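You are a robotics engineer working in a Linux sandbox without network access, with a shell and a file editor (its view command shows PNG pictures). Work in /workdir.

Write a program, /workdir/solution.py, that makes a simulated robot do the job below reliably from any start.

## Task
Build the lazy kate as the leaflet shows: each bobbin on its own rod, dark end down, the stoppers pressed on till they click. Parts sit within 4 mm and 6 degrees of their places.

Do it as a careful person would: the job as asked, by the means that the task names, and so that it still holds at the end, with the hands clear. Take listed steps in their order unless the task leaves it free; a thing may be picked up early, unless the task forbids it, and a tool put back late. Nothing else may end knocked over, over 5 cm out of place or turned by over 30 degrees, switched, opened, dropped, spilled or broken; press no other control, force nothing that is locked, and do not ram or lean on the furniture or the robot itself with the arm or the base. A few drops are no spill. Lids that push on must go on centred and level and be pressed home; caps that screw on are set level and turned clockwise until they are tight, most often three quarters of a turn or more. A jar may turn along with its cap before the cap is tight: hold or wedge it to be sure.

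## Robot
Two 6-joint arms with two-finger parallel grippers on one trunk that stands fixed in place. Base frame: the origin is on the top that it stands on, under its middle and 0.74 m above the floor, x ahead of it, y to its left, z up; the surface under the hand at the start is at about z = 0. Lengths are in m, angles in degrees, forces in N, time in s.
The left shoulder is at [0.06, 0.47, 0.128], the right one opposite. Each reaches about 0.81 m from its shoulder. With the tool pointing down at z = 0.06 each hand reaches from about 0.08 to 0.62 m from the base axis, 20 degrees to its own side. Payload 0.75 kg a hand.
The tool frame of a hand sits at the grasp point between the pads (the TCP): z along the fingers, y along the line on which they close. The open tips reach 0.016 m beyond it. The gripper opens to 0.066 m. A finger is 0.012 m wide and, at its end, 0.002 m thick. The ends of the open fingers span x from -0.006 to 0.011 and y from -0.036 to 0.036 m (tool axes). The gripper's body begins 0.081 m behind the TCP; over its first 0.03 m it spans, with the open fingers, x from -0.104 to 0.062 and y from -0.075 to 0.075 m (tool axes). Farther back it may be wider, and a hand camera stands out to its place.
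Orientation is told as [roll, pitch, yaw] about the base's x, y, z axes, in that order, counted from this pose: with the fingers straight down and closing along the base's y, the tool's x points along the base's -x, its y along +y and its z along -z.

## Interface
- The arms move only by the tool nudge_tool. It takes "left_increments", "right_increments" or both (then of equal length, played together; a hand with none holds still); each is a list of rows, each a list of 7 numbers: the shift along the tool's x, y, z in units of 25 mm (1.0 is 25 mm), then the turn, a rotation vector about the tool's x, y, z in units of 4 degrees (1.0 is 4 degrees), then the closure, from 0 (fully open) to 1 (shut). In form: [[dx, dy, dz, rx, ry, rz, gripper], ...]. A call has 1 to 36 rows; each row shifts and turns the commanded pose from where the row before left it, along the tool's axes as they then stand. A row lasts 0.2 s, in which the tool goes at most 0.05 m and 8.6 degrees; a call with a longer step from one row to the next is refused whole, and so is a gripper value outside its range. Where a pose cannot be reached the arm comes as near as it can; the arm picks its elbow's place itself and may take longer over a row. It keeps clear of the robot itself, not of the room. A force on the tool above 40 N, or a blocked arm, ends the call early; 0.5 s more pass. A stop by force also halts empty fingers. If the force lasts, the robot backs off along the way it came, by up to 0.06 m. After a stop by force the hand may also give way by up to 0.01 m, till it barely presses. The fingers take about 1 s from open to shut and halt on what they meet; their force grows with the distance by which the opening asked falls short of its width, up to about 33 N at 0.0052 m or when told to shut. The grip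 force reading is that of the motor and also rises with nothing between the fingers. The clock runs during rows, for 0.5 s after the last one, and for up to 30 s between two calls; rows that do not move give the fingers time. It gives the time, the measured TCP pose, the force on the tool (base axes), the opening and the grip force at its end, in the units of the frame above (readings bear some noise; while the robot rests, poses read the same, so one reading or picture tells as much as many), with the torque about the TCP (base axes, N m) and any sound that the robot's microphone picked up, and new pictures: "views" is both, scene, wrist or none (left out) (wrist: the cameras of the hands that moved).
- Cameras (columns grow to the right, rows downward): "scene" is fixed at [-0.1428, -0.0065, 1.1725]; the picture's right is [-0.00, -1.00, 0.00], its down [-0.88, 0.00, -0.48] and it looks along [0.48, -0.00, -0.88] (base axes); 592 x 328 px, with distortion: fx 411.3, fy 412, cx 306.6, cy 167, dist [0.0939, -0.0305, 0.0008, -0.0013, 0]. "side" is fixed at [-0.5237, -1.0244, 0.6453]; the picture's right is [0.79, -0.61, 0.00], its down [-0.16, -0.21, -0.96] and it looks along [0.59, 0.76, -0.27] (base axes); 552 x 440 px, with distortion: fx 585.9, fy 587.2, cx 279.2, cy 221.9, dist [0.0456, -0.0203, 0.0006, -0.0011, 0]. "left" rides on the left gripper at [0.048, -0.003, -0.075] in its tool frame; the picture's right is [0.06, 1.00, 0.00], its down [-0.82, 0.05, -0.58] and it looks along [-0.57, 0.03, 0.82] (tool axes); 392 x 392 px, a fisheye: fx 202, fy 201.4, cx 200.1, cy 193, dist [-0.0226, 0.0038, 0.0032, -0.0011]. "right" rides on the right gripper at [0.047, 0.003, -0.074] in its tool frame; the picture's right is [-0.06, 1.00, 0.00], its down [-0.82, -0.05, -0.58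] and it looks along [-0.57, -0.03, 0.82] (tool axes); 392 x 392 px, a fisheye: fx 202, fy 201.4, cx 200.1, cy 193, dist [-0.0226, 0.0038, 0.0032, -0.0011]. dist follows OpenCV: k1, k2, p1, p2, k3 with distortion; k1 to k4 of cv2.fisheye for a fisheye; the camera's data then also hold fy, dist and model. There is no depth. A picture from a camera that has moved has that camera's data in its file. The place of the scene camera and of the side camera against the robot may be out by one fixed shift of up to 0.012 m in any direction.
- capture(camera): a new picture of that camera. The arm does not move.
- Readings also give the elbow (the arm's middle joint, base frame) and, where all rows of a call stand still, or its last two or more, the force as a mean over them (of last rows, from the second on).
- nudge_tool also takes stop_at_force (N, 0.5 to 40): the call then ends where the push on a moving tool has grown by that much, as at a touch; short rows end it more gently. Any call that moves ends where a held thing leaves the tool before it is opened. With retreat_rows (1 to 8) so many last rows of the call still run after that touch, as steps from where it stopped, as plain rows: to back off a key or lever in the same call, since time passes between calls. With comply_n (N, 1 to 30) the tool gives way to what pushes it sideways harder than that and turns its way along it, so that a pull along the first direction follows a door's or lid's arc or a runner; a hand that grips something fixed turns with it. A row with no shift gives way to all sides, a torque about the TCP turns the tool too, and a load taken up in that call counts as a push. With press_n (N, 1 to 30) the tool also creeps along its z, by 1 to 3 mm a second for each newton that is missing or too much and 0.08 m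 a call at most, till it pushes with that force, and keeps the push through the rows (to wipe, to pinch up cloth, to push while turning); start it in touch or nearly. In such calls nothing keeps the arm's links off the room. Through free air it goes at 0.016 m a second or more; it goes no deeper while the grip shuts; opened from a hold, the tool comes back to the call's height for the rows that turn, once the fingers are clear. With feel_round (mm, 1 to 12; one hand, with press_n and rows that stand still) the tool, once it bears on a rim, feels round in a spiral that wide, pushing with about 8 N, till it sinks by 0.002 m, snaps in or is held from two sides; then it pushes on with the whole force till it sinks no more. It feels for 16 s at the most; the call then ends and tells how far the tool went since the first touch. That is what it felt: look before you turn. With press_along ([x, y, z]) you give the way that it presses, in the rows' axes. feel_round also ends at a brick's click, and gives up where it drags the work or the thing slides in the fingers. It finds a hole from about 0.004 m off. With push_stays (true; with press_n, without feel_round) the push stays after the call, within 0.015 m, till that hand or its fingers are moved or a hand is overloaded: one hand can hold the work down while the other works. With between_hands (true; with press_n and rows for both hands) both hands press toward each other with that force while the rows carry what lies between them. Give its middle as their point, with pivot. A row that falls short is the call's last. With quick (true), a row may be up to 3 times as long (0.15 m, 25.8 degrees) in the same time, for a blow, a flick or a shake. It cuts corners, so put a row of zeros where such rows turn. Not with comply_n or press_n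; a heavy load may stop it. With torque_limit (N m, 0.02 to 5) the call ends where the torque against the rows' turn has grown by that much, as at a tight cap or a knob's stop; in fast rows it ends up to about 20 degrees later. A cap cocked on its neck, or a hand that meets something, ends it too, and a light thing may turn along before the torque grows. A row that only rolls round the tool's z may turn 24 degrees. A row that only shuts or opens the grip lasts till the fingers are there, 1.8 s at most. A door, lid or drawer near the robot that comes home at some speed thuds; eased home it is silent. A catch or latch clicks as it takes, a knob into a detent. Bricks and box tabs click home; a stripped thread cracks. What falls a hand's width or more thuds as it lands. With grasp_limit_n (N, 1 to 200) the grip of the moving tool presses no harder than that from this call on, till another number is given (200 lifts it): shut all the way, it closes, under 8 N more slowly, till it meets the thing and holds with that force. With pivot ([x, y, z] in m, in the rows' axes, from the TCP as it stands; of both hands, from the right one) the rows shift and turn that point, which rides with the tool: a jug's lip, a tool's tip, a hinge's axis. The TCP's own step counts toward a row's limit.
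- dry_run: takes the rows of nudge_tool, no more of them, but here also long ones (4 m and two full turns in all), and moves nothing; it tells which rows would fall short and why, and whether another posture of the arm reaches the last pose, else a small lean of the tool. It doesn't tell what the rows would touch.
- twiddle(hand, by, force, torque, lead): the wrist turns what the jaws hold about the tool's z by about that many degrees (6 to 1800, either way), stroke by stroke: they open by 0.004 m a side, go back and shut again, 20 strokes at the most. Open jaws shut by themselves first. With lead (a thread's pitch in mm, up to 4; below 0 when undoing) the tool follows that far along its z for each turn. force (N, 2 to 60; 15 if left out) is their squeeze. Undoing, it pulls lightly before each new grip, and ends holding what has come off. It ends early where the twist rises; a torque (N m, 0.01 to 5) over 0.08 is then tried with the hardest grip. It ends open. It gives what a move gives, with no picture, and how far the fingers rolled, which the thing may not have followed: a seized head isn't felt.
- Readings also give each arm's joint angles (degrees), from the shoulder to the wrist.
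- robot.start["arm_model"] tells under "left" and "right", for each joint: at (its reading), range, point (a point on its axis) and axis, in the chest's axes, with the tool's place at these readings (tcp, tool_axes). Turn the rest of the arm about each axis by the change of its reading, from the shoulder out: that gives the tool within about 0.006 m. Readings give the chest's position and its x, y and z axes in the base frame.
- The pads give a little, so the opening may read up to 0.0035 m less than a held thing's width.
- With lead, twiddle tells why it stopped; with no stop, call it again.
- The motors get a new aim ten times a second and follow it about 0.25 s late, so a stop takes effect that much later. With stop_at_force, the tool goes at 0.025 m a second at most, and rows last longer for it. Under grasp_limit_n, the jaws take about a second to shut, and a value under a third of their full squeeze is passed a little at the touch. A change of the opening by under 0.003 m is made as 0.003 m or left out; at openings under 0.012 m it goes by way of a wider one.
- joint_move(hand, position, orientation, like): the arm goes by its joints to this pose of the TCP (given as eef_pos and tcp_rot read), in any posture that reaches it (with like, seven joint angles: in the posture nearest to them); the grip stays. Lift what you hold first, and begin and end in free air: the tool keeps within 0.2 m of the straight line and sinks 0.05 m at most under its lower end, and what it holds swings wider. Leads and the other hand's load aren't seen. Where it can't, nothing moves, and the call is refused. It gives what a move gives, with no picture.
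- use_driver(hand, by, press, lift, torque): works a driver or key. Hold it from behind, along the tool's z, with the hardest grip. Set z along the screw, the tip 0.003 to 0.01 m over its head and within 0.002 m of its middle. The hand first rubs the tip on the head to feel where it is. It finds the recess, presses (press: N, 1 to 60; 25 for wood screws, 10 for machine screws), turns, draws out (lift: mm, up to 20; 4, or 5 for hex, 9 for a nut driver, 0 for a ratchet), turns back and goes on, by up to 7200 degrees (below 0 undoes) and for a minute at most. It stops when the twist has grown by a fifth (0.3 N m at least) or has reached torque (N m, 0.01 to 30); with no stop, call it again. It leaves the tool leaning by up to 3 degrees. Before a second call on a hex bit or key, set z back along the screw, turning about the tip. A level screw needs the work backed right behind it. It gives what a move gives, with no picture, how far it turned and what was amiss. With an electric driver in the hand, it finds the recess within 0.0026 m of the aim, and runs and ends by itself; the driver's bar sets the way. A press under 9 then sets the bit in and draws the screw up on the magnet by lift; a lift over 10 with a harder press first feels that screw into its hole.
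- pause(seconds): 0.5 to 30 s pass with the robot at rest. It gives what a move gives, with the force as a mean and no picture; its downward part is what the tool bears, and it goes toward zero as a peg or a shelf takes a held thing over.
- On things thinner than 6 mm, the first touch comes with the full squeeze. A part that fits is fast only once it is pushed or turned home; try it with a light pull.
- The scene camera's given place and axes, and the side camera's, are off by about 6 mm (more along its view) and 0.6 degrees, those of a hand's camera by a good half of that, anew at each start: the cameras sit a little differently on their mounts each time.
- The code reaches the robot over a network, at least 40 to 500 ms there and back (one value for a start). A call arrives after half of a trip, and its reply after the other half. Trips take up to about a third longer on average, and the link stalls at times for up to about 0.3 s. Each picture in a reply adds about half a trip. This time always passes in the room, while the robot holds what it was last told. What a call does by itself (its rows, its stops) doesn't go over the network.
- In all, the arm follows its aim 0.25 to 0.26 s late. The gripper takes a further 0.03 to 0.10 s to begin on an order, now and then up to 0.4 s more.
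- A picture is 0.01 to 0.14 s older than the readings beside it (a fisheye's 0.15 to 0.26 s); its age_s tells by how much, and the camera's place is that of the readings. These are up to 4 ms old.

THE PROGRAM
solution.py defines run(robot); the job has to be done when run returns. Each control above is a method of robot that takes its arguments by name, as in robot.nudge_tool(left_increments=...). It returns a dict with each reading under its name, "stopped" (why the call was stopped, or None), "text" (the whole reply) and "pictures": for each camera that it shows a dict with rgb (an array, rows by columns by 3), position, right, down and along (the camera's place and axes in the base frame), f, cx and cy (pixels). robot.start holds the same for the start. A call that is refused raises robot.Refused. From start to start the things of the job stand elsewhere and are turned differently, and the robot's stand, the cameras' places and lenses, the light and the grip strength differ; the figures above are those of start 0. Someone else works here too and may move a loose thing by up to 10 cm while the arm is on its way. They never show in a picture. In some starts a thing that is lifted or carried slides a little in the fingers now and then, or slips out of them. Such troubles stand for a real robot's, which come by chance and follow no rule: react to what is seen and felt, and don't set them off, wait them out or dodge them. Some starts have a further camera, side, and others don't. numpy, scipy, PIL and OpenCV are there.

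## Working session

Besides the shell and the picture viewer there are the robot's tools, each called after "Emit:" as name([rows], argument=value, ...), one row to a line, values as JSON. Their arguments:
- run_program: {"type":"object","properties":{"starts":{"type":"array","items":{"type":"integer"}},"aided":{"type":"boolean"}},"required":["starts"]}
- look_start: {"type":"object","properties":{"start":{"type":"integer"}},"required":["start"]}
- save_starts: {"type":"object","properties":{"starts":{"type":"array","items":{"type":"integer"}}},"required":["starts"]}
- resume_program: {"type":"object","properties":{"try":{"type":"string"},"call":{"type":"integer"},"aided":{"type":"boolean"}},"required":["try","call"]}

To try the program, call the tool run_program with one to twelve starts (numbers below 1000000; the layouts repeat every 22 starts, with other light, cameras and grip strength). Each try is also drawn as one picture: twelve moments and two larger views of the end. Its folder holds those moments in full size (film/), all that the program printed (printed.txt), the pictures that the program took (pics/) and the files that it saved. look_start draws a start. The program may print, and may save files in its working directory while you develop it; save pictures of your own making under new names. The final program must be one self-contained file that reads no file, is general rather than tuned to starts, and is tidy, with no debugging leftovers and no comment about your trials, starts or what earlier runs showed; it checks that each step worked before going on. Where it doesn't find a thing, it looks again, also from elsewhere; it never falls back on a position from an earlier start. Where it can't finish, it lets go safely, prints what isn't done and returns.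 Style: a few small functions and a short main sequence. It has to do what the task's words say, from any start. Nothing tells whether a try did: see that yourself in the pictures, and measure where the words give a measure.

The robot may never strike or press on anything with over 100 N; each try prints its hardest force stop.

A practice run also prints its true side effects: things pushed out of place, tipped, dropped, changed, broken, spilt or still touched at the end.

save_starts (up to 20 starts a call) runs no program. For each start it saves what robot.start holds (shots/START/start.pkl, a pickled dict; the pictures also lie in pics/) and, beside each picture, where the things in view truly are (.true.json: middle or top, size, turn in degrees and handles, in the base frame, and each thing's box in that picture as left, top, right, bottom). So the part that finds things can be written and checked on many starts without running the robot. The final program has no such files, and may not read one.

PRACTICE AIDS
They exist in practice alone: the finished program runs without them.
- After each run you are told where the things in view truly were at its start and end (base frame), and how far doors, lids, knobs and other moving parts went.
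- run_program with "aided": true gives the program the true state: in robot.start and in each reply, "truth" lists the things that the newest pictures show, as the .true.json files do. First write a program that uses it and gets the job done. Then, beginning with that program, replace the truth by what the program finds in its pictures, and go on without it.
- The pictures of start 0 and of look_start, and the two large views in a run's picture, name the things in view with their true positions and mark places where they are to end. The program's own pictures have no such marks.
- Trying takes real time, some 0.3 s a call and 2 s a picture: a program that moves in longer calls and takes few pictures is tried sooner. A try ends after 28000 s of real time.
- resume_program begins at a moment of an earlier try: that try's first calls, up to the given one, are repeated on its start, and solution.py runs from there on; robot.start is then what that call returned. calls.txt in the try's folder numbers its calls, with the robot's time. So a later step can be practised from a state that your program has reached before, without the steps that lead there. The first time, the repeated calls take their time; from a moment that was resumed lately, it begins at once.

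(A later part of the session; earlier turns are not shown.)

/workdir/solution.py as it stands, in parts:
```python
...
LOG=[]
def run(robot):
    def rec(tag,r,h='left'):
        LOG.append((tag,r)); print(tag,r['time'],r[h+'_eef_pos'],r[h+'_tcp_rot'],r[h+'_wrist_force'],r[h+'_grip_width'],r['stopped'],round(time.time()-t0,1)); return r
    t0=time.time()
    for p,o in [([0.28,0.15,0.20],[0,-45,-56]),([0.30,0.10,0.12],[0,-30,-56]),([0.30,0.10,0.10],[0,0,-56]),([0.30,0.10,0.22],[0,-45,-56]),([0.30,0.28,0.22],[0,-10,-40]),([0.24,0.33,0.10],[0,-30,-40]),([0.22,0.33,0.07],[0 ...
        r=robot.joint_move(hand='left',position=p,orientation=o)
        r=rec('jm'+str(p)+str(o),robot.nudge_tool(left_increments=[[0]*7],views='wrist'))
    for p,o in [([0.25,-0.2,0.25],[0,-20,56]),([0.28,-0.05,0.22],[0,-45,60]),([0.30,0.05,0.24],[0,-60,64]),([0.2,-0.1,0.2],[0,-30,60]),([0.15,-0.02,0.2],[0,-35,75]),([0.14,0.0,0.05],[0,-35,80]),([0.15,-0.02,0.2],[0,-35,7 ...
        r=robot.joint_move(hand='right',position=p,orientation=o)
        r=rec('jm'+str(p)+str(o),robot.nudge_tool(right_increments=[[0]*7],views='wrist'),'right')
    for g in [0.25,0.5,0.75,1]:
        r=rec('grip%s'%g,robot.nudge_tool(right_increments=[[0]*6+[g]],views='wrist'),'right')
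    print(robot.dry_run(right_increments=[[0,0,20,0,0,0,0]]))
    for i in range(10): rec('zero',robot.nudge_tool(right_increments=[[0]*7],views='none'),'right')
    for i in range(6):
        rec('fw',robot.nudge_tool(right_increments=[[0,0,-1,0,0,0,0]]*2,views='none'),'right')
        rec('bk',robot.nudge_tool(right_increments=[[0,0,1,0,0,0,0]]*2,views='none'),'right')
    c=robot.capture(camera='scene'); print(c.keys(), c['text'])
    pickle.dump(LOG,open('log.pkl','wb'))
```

Emit:
run_program(starts=[1], aided=true)

```text
start 1: the program crashed; ended at 16 s after 13 calls; force stops 0; side effects: none; picture: runs/005_start1/film.png
truly, at the start (base frame, m): steel rod middle [0.365, 0.255, 0.088], turned -90.0 degrees; felt brake pad middle [0.275, 0.24, 0.021], turned -90.0 degrees; spinning bobbin middle [0.336, -0.258, 0.059], turned 51.0 degrees; steel rod middle [0.365, 0.31, 0.088], turned -90.0 degrees; felt brake pad middle [0.275, 0.308, 0.021], turned -90.0 degrees; spinning bobbin middle [0.223, -0.082, 0.059], turned 11.0 degrees; steel rod middle [0.365, 0.365, 0.088], turned -90.0 degrees; felt brake pad middle [0.275, 0.376, 0.021], turned -90.0 degrees; spinning bobbin middle [0.421, -0.085, 0.059], turned 88.0 degrees; wooden stopper middle [0.134, 0.159, 0.013], turned 68.0 degrees; wooden stopper middle [0.146, 0.035, 0.013], turned -14.0 degrees; wooden stopper middle [0.3, -0.106, 0.022], turned 107.0 degrees; napkin basket middle [0.32, -0.56, 0.025], turned -90.0 degrees; yellow t-shirt middle [0.324, 0.734, 0.039], its own corners (two of the hem, then the upper outer ends) [[0.265, 0.728, 0.006], [0.306, 0.733, 0.005], [0.361, 0.636, 0.005], [0.278, 0.81, 0.005]], the middle of its top edge [0.417, 0.727, 0.005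], 20% lying open; shirt basket middle [0.32, 0.732, 0.025], turned -90.0 degrees; snap tube middle [0.77, 0.515, 0.326], turned -153.0 degrees
truly, at the end (base frame, m): steel rod middle [0.365, 0.255, 0.088], turned -90.0 degrees; felt brake pad middle [0.275, 0.24, 0.021], turned -90.0 degrees; spinning bobbin middle [0.336, -0.258, 0.059], turned 51.0 degrees; steel rod middle [0.365, 0.31, 0.088], turned -90.0 degrees; felt brake pad middle [0.275, 0.308, 0.021], turned -90.0 degrees; spinning bobbin middle [0.223, -0.082, 0.059], turned 11.0 degrees; steel rod middle [0.365, 0.365, 0.088], turned -90.0 degrees; felt brake pad middle [0.275, 0.376, 0.021], turned -90.0 degrees; spinning bobbin middle [0.421, -0.085, 0.059], turned 88.0 degrees; wooden stopper middle [0.134, 0.159, 0.013], turned 68.0 degrees; wooden stopper middle [0.146, 0.035, 0.013], turned -14.0 degrees; wooden stopper middle [0.3, -0.106, 0.022], turned 107.0 degrees; lazy kate board middle [0.325, 0.07, 0.016], turned -90.0 degrees; lazy kate base middle [0.325, 0.07, 0.024], turned -90.0 degrees; napkin basket middle [0.32, -0.56, 0.025], turned -90.0 degrees; yellow t-shirt middle [0.324, 0.734, 0.039], its own corners (two of the hem, then the upper outer ends) [[0.265, 0.728, 0.006], [0.306, 0.733, 0.005], [0.361, 0.636, 0.005], [0.278, 0.81, 0.005]], the middle of its top edge [0.417, 0.727, 0.005], 20% lying open
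jm[0.28, 0.15, 0.2][0, -45, -56] 3.0 [0.2804, 0.1506, 0.191] [0.0, -43.5, -55.7] [3.3, -2.3, 0.8] 0.066 None 2.0
jm[0.3, 0.1, 0.12][0, -30, -56] 5.2 [0.2986, 0.1043, 0.1136] [0.0, -29.1, -55.7] [-2.1, 3.9, 0.1] 0.066 None 3.6
jm[0.3, 0.1, 0.1][0, 0, -56] 7.7 [0.2971, 0.1025, 0.0944] [0.2, 0.6, -56.3] [-2.9, 3.1, 0.0] 0.066 None 5.3
jm[0.3, 0.1, 0.22][0, -45, -56] 10.3 [0.3015, 0.1001, 0.2082] [0.0, -43.2, -55.6] [2.7, -3.2, 0.0] 0.066 None 7.1
jm[0.3, 0.28, 0.22][0, -10, -40] 13.0 [0.2988, 0.2802, 0.2101] [-0.2, -8.4, -40.2] [0.6, -1.9, -0.7] 0.066 None 8.9
jm[0.24, 0.33, 0.1][0, -30, -40] 15.6 [0.2381, 0.3306, 0.0969] [-0.1, -29.3, -40.1] [3.4, -1.2, 0.8] 0.066 None 10.6
Traceback (most recent call last):
  File "solution.py", line 8, in run
    r=robot.joint_move(hand='left',position=p,orientation=o)
Refused: it found no way there; nothing moved
```

```bash
cd /workdir; python3 - <<'E'
s=open('solution.py').read()
s=s.replace("([0.22,0.33,0.07],[0,-45,-40]),([0.28,0.36,0.12],[0,-45,-20])","([0.26,0.34,0.06],[0,-20,-40]),([0.32,0.34,0.13],[0,-40,-20])")
for h in ['left','right']:
    s=s.replace(f"        r=robot.joint_move(hand='{h}',position=p,orientation=o)\n",f"        try: r=robot.joint_move(hand='{h}',position=p,orientation=o)\n        except robot.Refused as e: print(p,o,e); continue\n")
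s=s.replace("    print(robot.dry_run","    pickle.dump(LOG,open('log.pkl','wb'))\n    print(robot.dry_run")
open('solution.py','w').write(s)
E
```

```text
(no output)
```

Emit:
run_program(starts=[1], aided=true)

```text
start 1: the program ran to its end; ended at 69 s after 62 calls; force stops 0; side effects: none; picture: runs/006_start1/film.png
truly, at the start (base frame, m): steel rod middle [0.365, 0.255, 0.088], turned -90.0 degrees; felt brake pad middle [0.275, 0.24, 0.021], turned -90.0 degrees; spinning bobbin middle [0.336, -0.258, 0.059], turned 51.0 degrees; steel rod middle [0.365, 0.31, 0.088], turned -90.0 degrees; felt brake pad middle [0.275, 0.308, 0.021], turned -90.0 degrees; spinning bobbin middle [0.223, -0.082, 0.059], turned 11.0 degrees; steel rod middle [0.365, 0.365, 0.088], turned -90.0 degrees; felt brake pad middle [0.275, 0.376, 0.021], turned -90.0 degrees; spinning bobbin middle [0.421, -0.085, 0.059], turned 88.0 degrees; wooden stopper middle [0.134, 0.159, 0.013], turned 68.0 degrees; wooden stopper middle [0.146, 0.035, 0.013], turned -14.0 degrees; wooden stopper middle [0.3, -0.106, 0.022], turned 107.0 degrees; napkin basket middle [0.32, -0.56, 0.025], turned -90.0 degrees; yellow t-shirt middle [0.324, 0.734, 0.039], its own corners (two of the hem, then the upper outer ends) [[0.265, 0.728, 0.006], [0.306, 0.733, 0.005], [0.361, 0.636, 0.005], [0.278, 0.81, 0.005]], the middle of its top edge [0.417, 0.727, 0.005], 20% lying open; shirt basket middle [0.32, 0.732, 0.025], turned -90.0 degrees; snap tube middle [0.77, 0.515, 0.326], turned -153.0 degrees
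truly, at the end (base frame, m): steel rod middle [0.365, 0.255, 0.088], turned -90.0 degrees; felt brake pad middle [0.275, 0.24, 0.021], turned -90.0 degrees; spinning bobbin middle [0.336, -0.258, 0.059], turned 51.0 degrees; steel rod middle [0.365, 0.31, 0.088], turned -90.0 degrees; felt brake pad middle [0.275, 0.308, 0.021], turned -90.0 degrees; spinning bobbin middle [0.224, -0.082, 0.059], turned 13.0 degrees; steel rod middle [0.365, 0.365, 0.088], turned -90.0 degrees; felt brake pad middle [0.275, 0.376, 0.021], turned -90.0 degrees; spinning bobbin middle [0.421, -0.085, 0.059], turned 88.0 degrees; wooden stopper middle [0.134, 0.159, 0.013], turned 68.0 degrees; wooden stopper middle [0.146, 0.035, 0.013], turned -14.0 degrees; wooden stopper middle [0.3, -0.106, 0.022], turned 107.0 degrees; lazy kate base middle [0.325, 0.07, 0.024], turned -90.0 degrees; lazy kate board middle [0.325, 0.07, 0.016], turned -90.0 degrees; leaflet middle [0.52, 0.07, 0.473], turned -91.0 degrees; yellow t-shirt middle [0.324, 0.734, 0.039], its own corners (two of the hem, then the upper outer ends) [[0.265, 0.728, 0.006], [0.306, 0.733, 0.005], [0.361, 0.636, 0.005], [0.278, 0.81, 0.005]], the middle of its top edge [0.417, 0.727, 0.005], 20% lying open
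_z': [0.0, 0.031]}, {'name': 'leaflet', 'centre': [0.52, 0.07, 0.473], 'size': [0.42, 0.11, 0.297], 'yaw': -91.0, 'tilt': 0, 'foot_top_z': [0.324, 0.621]}, {'name': 'yellow t-shirt', 'centre': [0.324, 0.734, 0.039], 'corners': [[0.427, 0.745, 0.013], [0.258, 0.839, 0.009], [0.223, 0.728, 0.015], [0.367, 0.625, 0.013]], 'top_z': 0.125, 'own_corners': [[0.265, 0.728, 0.006], [0.306, 0.733, 0.005], [0.361, 0.636, 0.005], [0.278, 0.81, 0.005]], 'lies_open': 0.2, 'neck': [0.417, 0.727, 0.005]}], 'pictures': {}}
zero 48.7 [0.3279, -0.1216, 0.1927] [-1.5, -44.2, 1.1] [-1.1, -1.4, 0.2] 0.066 None 38.4
zero 49.6 [0.3279, -0.1215, 0.1928] [-1.5, -44.3, 1.1] [-0.3, -0.9, -0.1] 0.066 None 38.9
zero 50.5 [0.328, -0.1215, 0.1928] [-1.4, -44.3, 1.1] [-0.9, -1.1, -1.0] 0.066 None 39.4
zero 51.3 [0.328, -0.1214, 0.1928] [-1.4, -44.3, 1.1] [-0.6, -1.3, 1.3] 0.066 None 39.9
zero 52.1 [0.328, -0.1214, 0.1928] [-1.4, -44.3, 1.1] [-1.7, -2.1, 0.3] 0.066 None 40.4
zero 53.0 [0.3281, -0.1213, 0.1928] [-1.4, -44.3, 1.0] [-1.9, -1.4, 0.7] 0.066 None 40.9
zero 53.9 [0.3281, -0.1213, 0.1929] [-1.4, -44.3, 1.0] [-0.4, -1.7, 0.1] 0.066 None 41.3
zero 54.7 [0.3281, -0.1212, 0.1929] [-1.4, -44.3, 1.0] [-0.6, -0.8, -0.6] 0.066 None 41.8
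zero 55.6 [0.3281, -0.1212, 0.1931] [-1.4, -44.3, 1.0] [0.4, -1.4, -0.6] 0.066 None 42.5
zero 56.4 [0.3281, -0.1212, 0.1931] [-1.4, -44.3, 1.0] [-0.5, -1.3, 0.4] 0.066 None 43.0
fw 57.5 [0.2958, -0.1202, 0.2198] [-2.9, -44.1, 2.1] [0.3, 1.2, -3.2] 0.066 None 43.6
bk 58.5 [0.3287, -0.1196, 0.1979] [-0.6, -44.3, 0.4] [-0.2, 1.0, 2.7] 0.066 None 44.2
fw 59.6 [0.295, -0.1196, 0.2191] [-2.9, -44.1, 2.0] [-1.0, 1.0, -3.0] 0.066 None 44.9
bk 60.6 [0.3279, -0.1196, 0.1967] [-0.6, -44.3, 0.4] [-0.9, 0.3, 2.3] 0.066 None 45.4
fw 61.7 [0.2955, -0.1199, 0.2188] [-2.9, -44.1, 2.0] [-0.1, -0.5, -2.1] 0.066 None 46.2
bk 62.7 [0.3273, -0.1221, 0.198] [-0.7, -44.3, 0.4] [-0.5, 0.4, 2.0] 0.066 None 46.8
fw 63.8 [0.2949, -0.1212, 0.2201] [-2.9, -44.1, 2.0] [0.5, 0.1, -2.3] 0.066 None 47.5
bk 64.8 [0.3279, -0.1202, 0.1987] [-0.6, -44.3, 0.4] [0.4, 0.7, 2.7] 0.066 None 48.1
fw 66.0 [0.2954, -0.1202, 0.2205] [-3.0, -44.1, 2.1] [0.5, 1.0, -2.4] 0.066 None 48.7
bk 67.0 [0.3282, -0.1184, 0.1975] [-0.6, -44.3, 0.4] [1.1, 1.0, 2.0] 0.066 None 49.5
fw 68.1 [0.2949, -0.1195, 0.2203] [-2.9, -44.1, 2.0] [0.5, 0.2, -1.2] 0.066 None 50.1
bk 69.1 [0.3286, -0.1199, 0.1977] [-0.6, -44.3, 0.3] [-0.3, 0.0, 0.9] 0.066 None 50.7
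dict_keys(['stopped', 'text', 'taken', 'truth', 'pictures']) taken
```

```bash
cd /workdir; cut -c1-330 runs/006_start1/printed.txt | head -24; cat > tile.py <<'E'
import sys,cv2,numpy as np
# tile.py out scale ncols files...
out,s,n=sys.argv[1],float(sys.argv[2]),int(sys.argv[3])
ims=[]
for f in sys.argv[4:]:
    im=cv2.imread(f); im=cv2.resize(im,None,fx=s,fy=s,interpolation=cv2.INTER_CUBIC if s>1 else cv2.INTER_AREA); cv2.putText(im,f.split('/')[-1][:-4],(3,14),0,0.5,(0,255,255),1); ims.append(im)
H=max(i.shape[0] for i in ims);W=max(i.shape[1] for i in ims)
ims=[cv2.copyMakeBorder(i,0,H-i.shape[0],0,W-i.shape[1],0) for i in ims]
while len(ims)%n: ims.append(ims[0]*0)
cv2.imwrite(out,np.vstack([np.hstack(ims[i:i+n]) for i in range(0,len(ims),n)]))
E
ls runs/006_start1/pics/*.png | tr '\n' ' '; python3 tile.py v/a.png 1.3 3 $(ls runs/006_start1/pics/*left.png | tail -n +2); python3 tile.py v/b.png 1.2 4 $(ls runs/006_start1/pics/*right.png | tail -n +2)
```

```text
jm[0.28, 0.15, 0.2][0, -45, -56] 3.0 [0.2804, 0.1506, 0.191] [0.0, -43.5, -55.7] [3.3, -2.3, 0.8] 0.066 None 2.2
jm[0.3, 0.1, 0.12][0, -30, -56] 5.2 [0.2985, 0.1044, 0.1131] [-0.2, -29.1, -55.8] [-2.2, 3.8, 0.2] 0.066 None 3.9
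jm[0.3, 0.1, 0.1][0, 0, -56] 7.7 [0.2971, 0.1024, 0.0946] [0.1, 1.0, -56.2] [-3.2, 3.5, -1.2] 0.066 None 5.7
jm[0.3, 0.1, 0.22][0, -45, -56] 10.3 [0.302, 0.1008, 0.2081] [0.1, -43.1, -55.8] [3.4, -3.3, -0.1] 0.066 None 7.6
jm[0.3, 0.28, 0.22][0, -10, -40] 13.0 [0.2985, 0.2803, 0.2099] [0.1, -8.3, -40.2] [0.1, -1.1, -2.5] 0.066 None 9.5
jm[0.24, 0.33, 0.1][0, -30, -40] 15.7 [0.2384, 0.3308, 0.0973] [-0.1, -29.1, -39.9] [2.8, -0.9, 0.8] 0.066 None 11.3
jm[0.26, 0.34, 0.06][0, -20, -40] 17.7 [0.2553, 0.3423, 0.0557] [0.1, -19.2, -40.3] [-1.7, 0.8, -1.0] 0.066 None 12.8
jm[0.32, 0.34, 0.13][0, -40, -20] 20.0 [0.3154, 0.3426, 0.1197] [0.1, -38.1, -20.0] [-0.1, -0.3, -1.9] 0.066 None 14.4
jm[0.25, 0.4, 0.25][0, -20, -40] 22.9 [0.249, 0.4, 0.2429] [-0.7, -18.8, -39.9] [0.4, -1.0, -2.1] 0.066 None 16.4
jm[0.25, -0.2, 0.25][0, -20, 56] 25.7 [0.2506, -0.2011, 0.2487] [0.0, -19.5, 55.8] [0.5, -0.3, 1.2] 0.066 None 18.4
jm[0.28, -0.05, 0.22][0, -45, 60] 28.3 [0.2799, -0.0516, 0.2153] [0.2, -44.2, 59.7] [-1.2, -0.5, 0.6] 0.066 None 20.3
jm[0.3, 0.05, 0.24][0, -60, 64] 30.4 [0.2997, 0.0467, 0.2284] [0.3, -58.2, 63.6] [-1.7, -3.4, -0.2] 0.066 None 21.8
jm[0.2, -0.1, 0.2][0, -30, 60] 32.8 [0.201, -0.0989, 0.1911] [-0.2, -29.0, 60.0] [1.5, 3.9, 0.0] 0.066 None 23.6
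jm[0.15, -0.02, 0.2][0, -35, 75] 34.9 [0.1505, -0.0241, 0.1915] [-0.3, -33.7, 74.9] [0.0, -3.2, -0.6] 0.066 None 25.3
jm[0.14, 0.0, 0.05][0, -35, 80] 37.2 [0.1359, 0.007, 0.0626] [-2.3, -36.7, 84.3] [-3.1, -0.3, 17.2] 0.066 None 28.2
jm[0.15, -0.02, 0.2][0, -35, 75] 39.5 [0.148, -0.0221, 0.1821] [-0.2, -32.9, 75.5] [0.7, 0.6, -2.3] 0.066 None 31.4
jm[0.33, -0.12, 0.2][0, -45, 0] 42.3 [0.3271, -0.1212, 0.1926] [-1.5, -44.2, 1.6] [-2.0, -5.0, -0.4] 0.066 None 33.6
grip0.25 43.5 [0.3276, -0.1215, 0.1926] [-1.6, -44.2, 1.5] [-0.3, -3.1, -1.4] 0.05 None 34.5
grip0.5 44.6 [0.3276, -0.1219, 0.1925] [-1.6, -44.2, 1.2] [-0.2, -3.9, -0.7] 0.033 None 35.4
grip0.75 45.7 [0.3277, -0.1218, 0.1926] [-1.5, -44.2, 1.1] [-1.3, -1.8, -0.5] 0.017 None 36.4
grip1 46.9 [0.3278, -0.1217, 0.1927] [-1.5, -44.2, 1.1] [-1.7, -1.2, -0.1] 0.0 None 37.3
{'stopped': None, 'text': 'right hand would fall short: row 1 (row 1: joint 2 at its end (1 is at the shoulder); short by 0.057 m and 0.0 degrees; no clear posture reaches the last pose from here)', 'right hand would fall short': 'row 1 (row 1: joint 2 at its end (1 is at the shoulder); short by 0.057 m and 0.0 degrees; no clear
zero 48.7 [0.3279, -0.1216, 0.1927] [-1.5, -44.2, 1.1] [-1.1, -1.4, 0.2] 0.066 None 38.4
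zero 49.6 [0.3279, -0.1215, 0.1928] [-1.5, -44.3, 1.1] [-0.3, -0.9, -0.1] 0.066 None 38.9
runs/006_start1/pics/000_left.png runs/006_start1/pics/000_right.png runs/006_start1/pics/000_scene.png runs/006_start1/pics/000_side.png runs/006_start1/pics/002_left.png runs/006_start1/pics/004_left.png runs/006_start1/pics/007_left.png runs/006_start1/pics/009_left.png runs/006_start1/pics/012_left.png runs/006_start1/pics/014_left.png runs/006_start1/pics/017_left.png runs/006_start1/pics/019_left.png runs/006_start1/pics/022_left.png runs/006_start1/pics/024_right.png runs/006_start1/pics/027_right.png runs/006_start1/pics/029_right.png runs/006_start1/pics/031_right.png runs/006_start1/pics/034_right.png runs/006_start1/pics/036_right.png runs/006_start1/pics/039_right.png runs/006_start1/pics/041_right.png runs/006_start1/pics/042_right.png runs/006_start1/pics/043_right.png runs/006_start1/pics/045_right.png runs/006_start1/pics/046_right.png runs/006_start1/pics/074_scene.png 
```

View /workdir/v/a.png

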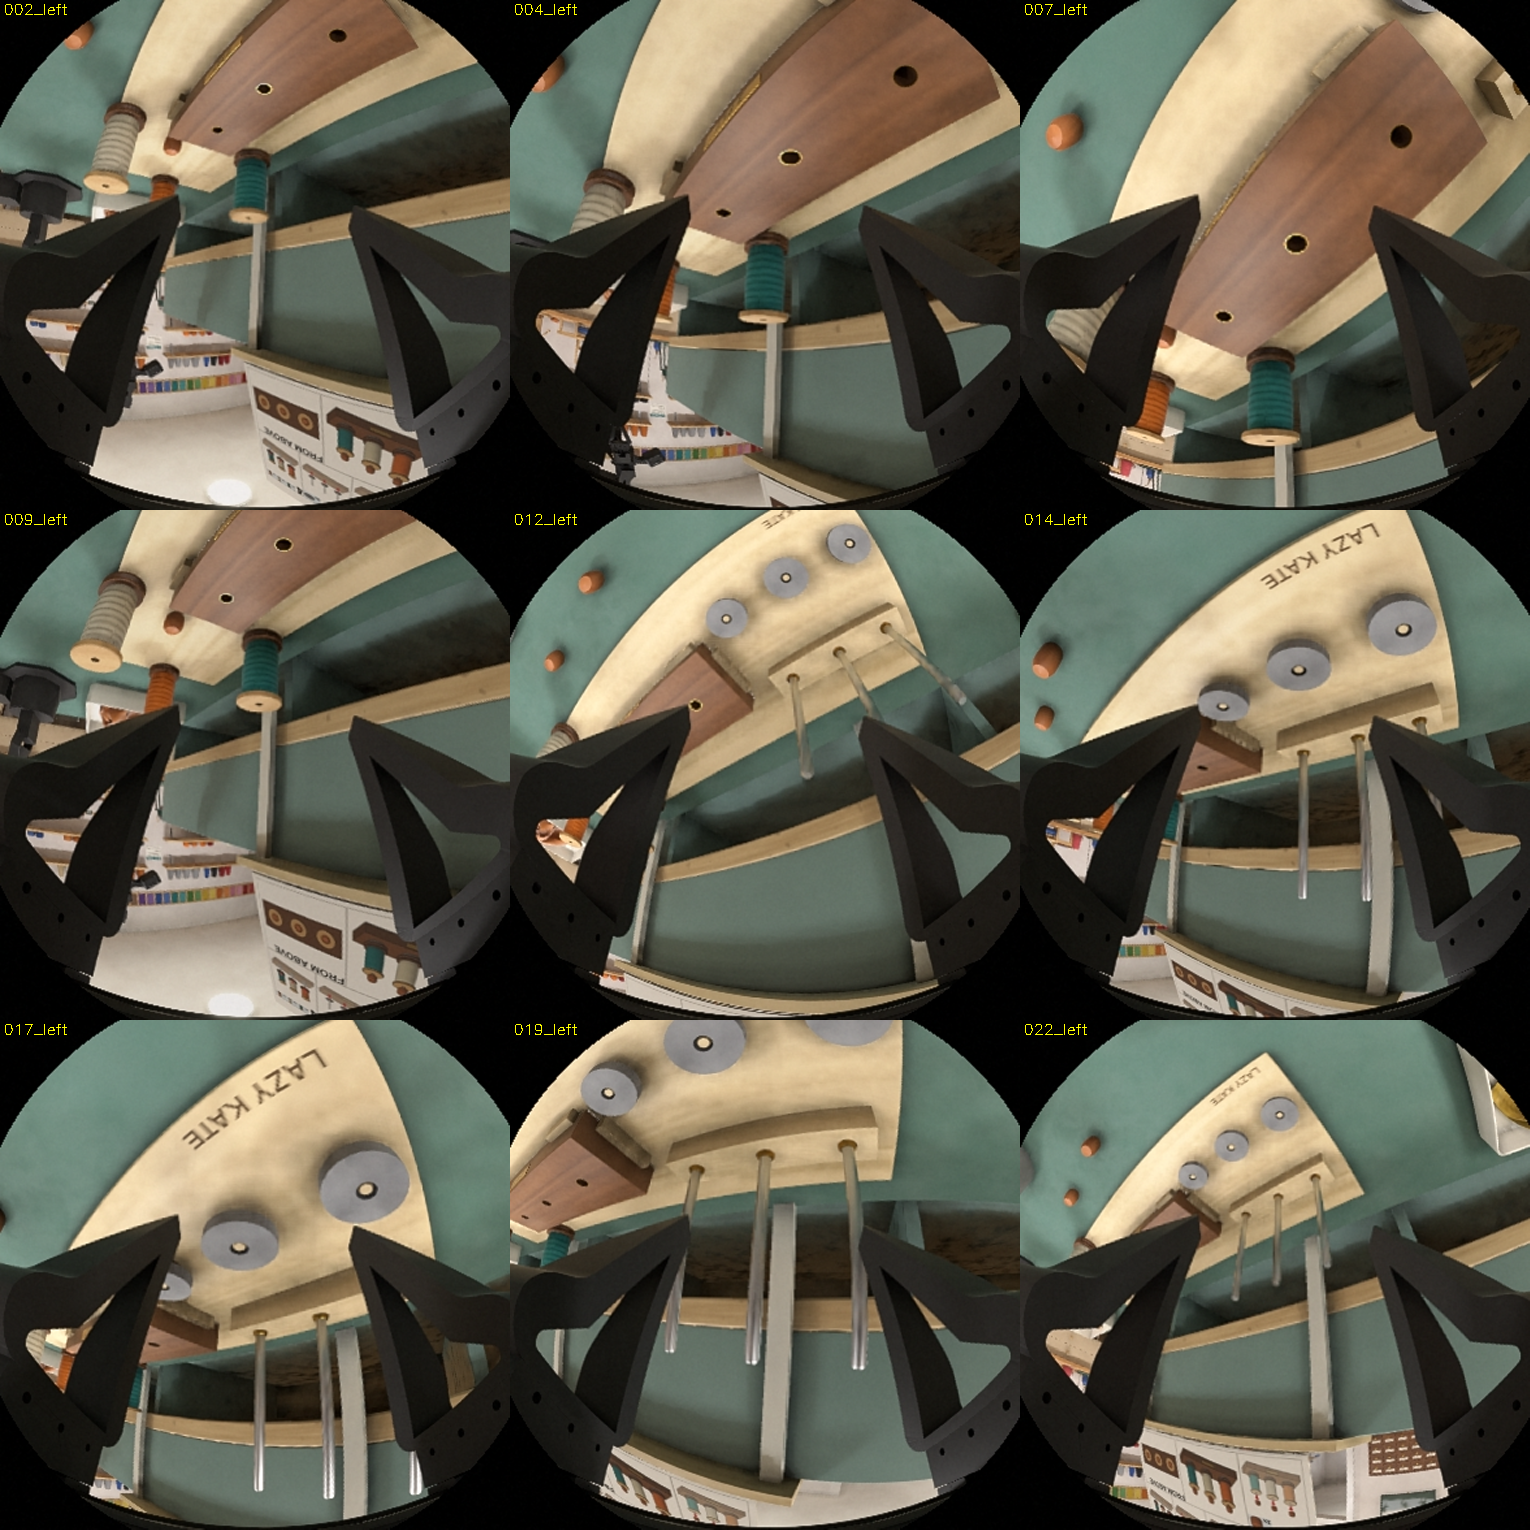

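View /workdir/v/b.png

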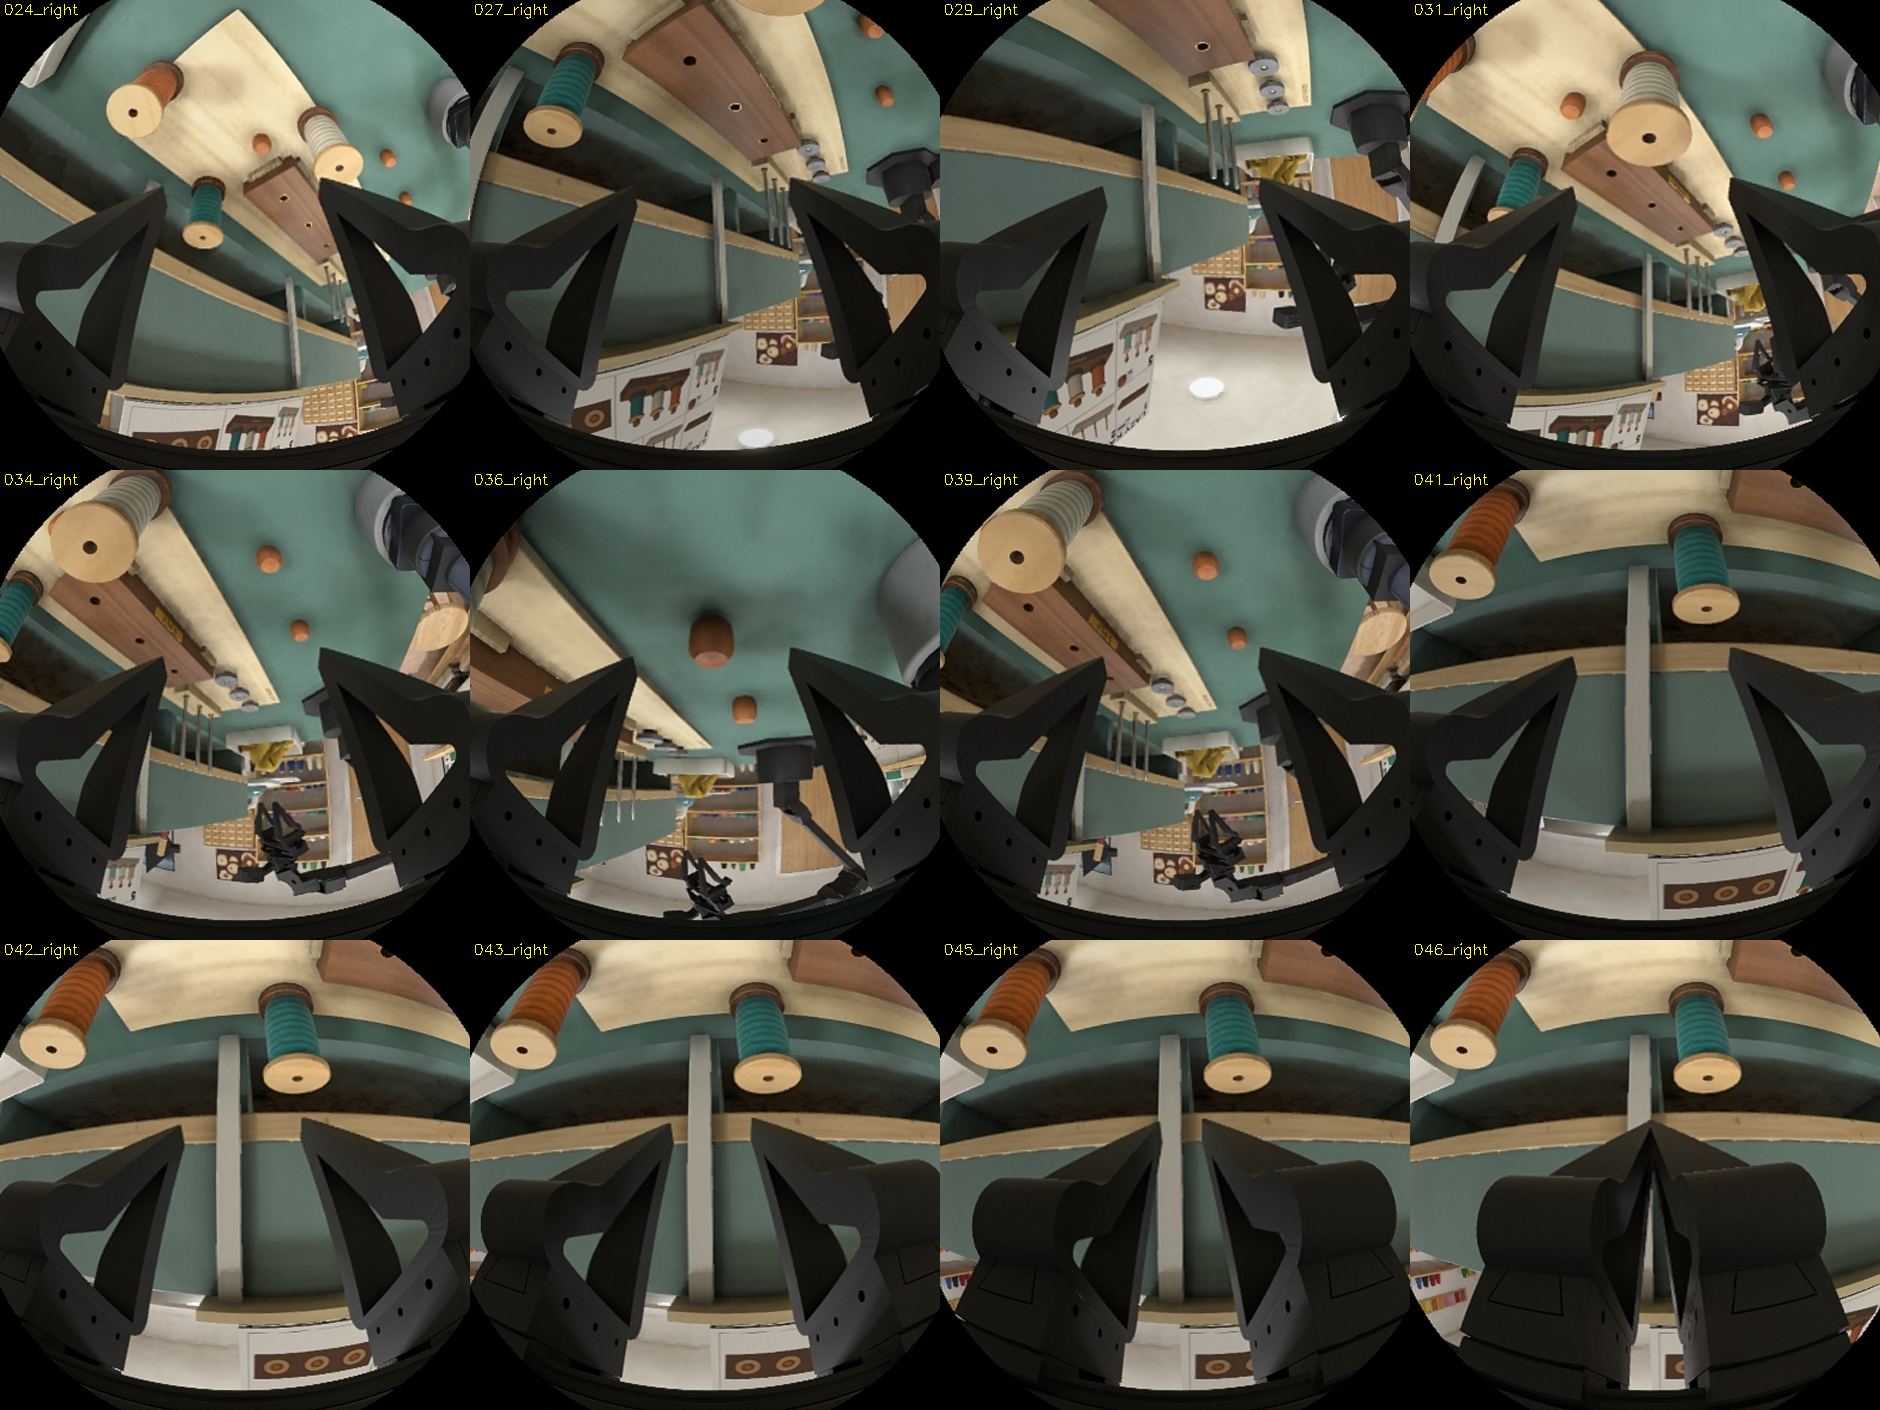

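```bash
cd /workdir; python3 tile.py v/a.png 0.56 8 $(for s in $(seq 0 27) $(seq 29 32); do echo shots/$s/pics/000_right.png; done); python3 - <<'E'
import cv2,numpy as np
def c(f,x0,y0,w,h,s): return cv2.resize(cv2.imread('runs/006_start1/pics/'+f+'.png')[y0:y0+h,x0:x0+w],None,fx=s,fy=s,interpolation=cv2.INTER_CUBIC)[::-1,::-1]
a=np.hstack([c('019_left',170,60,50,230,5),c('017_left',235,80,90,230,5),c('036_right',165,100,80,230,5),c('007_left',160,140,80,230,5)])
cv2.imwrite('v/b.png',a)
E
```

```text
(no output)
```

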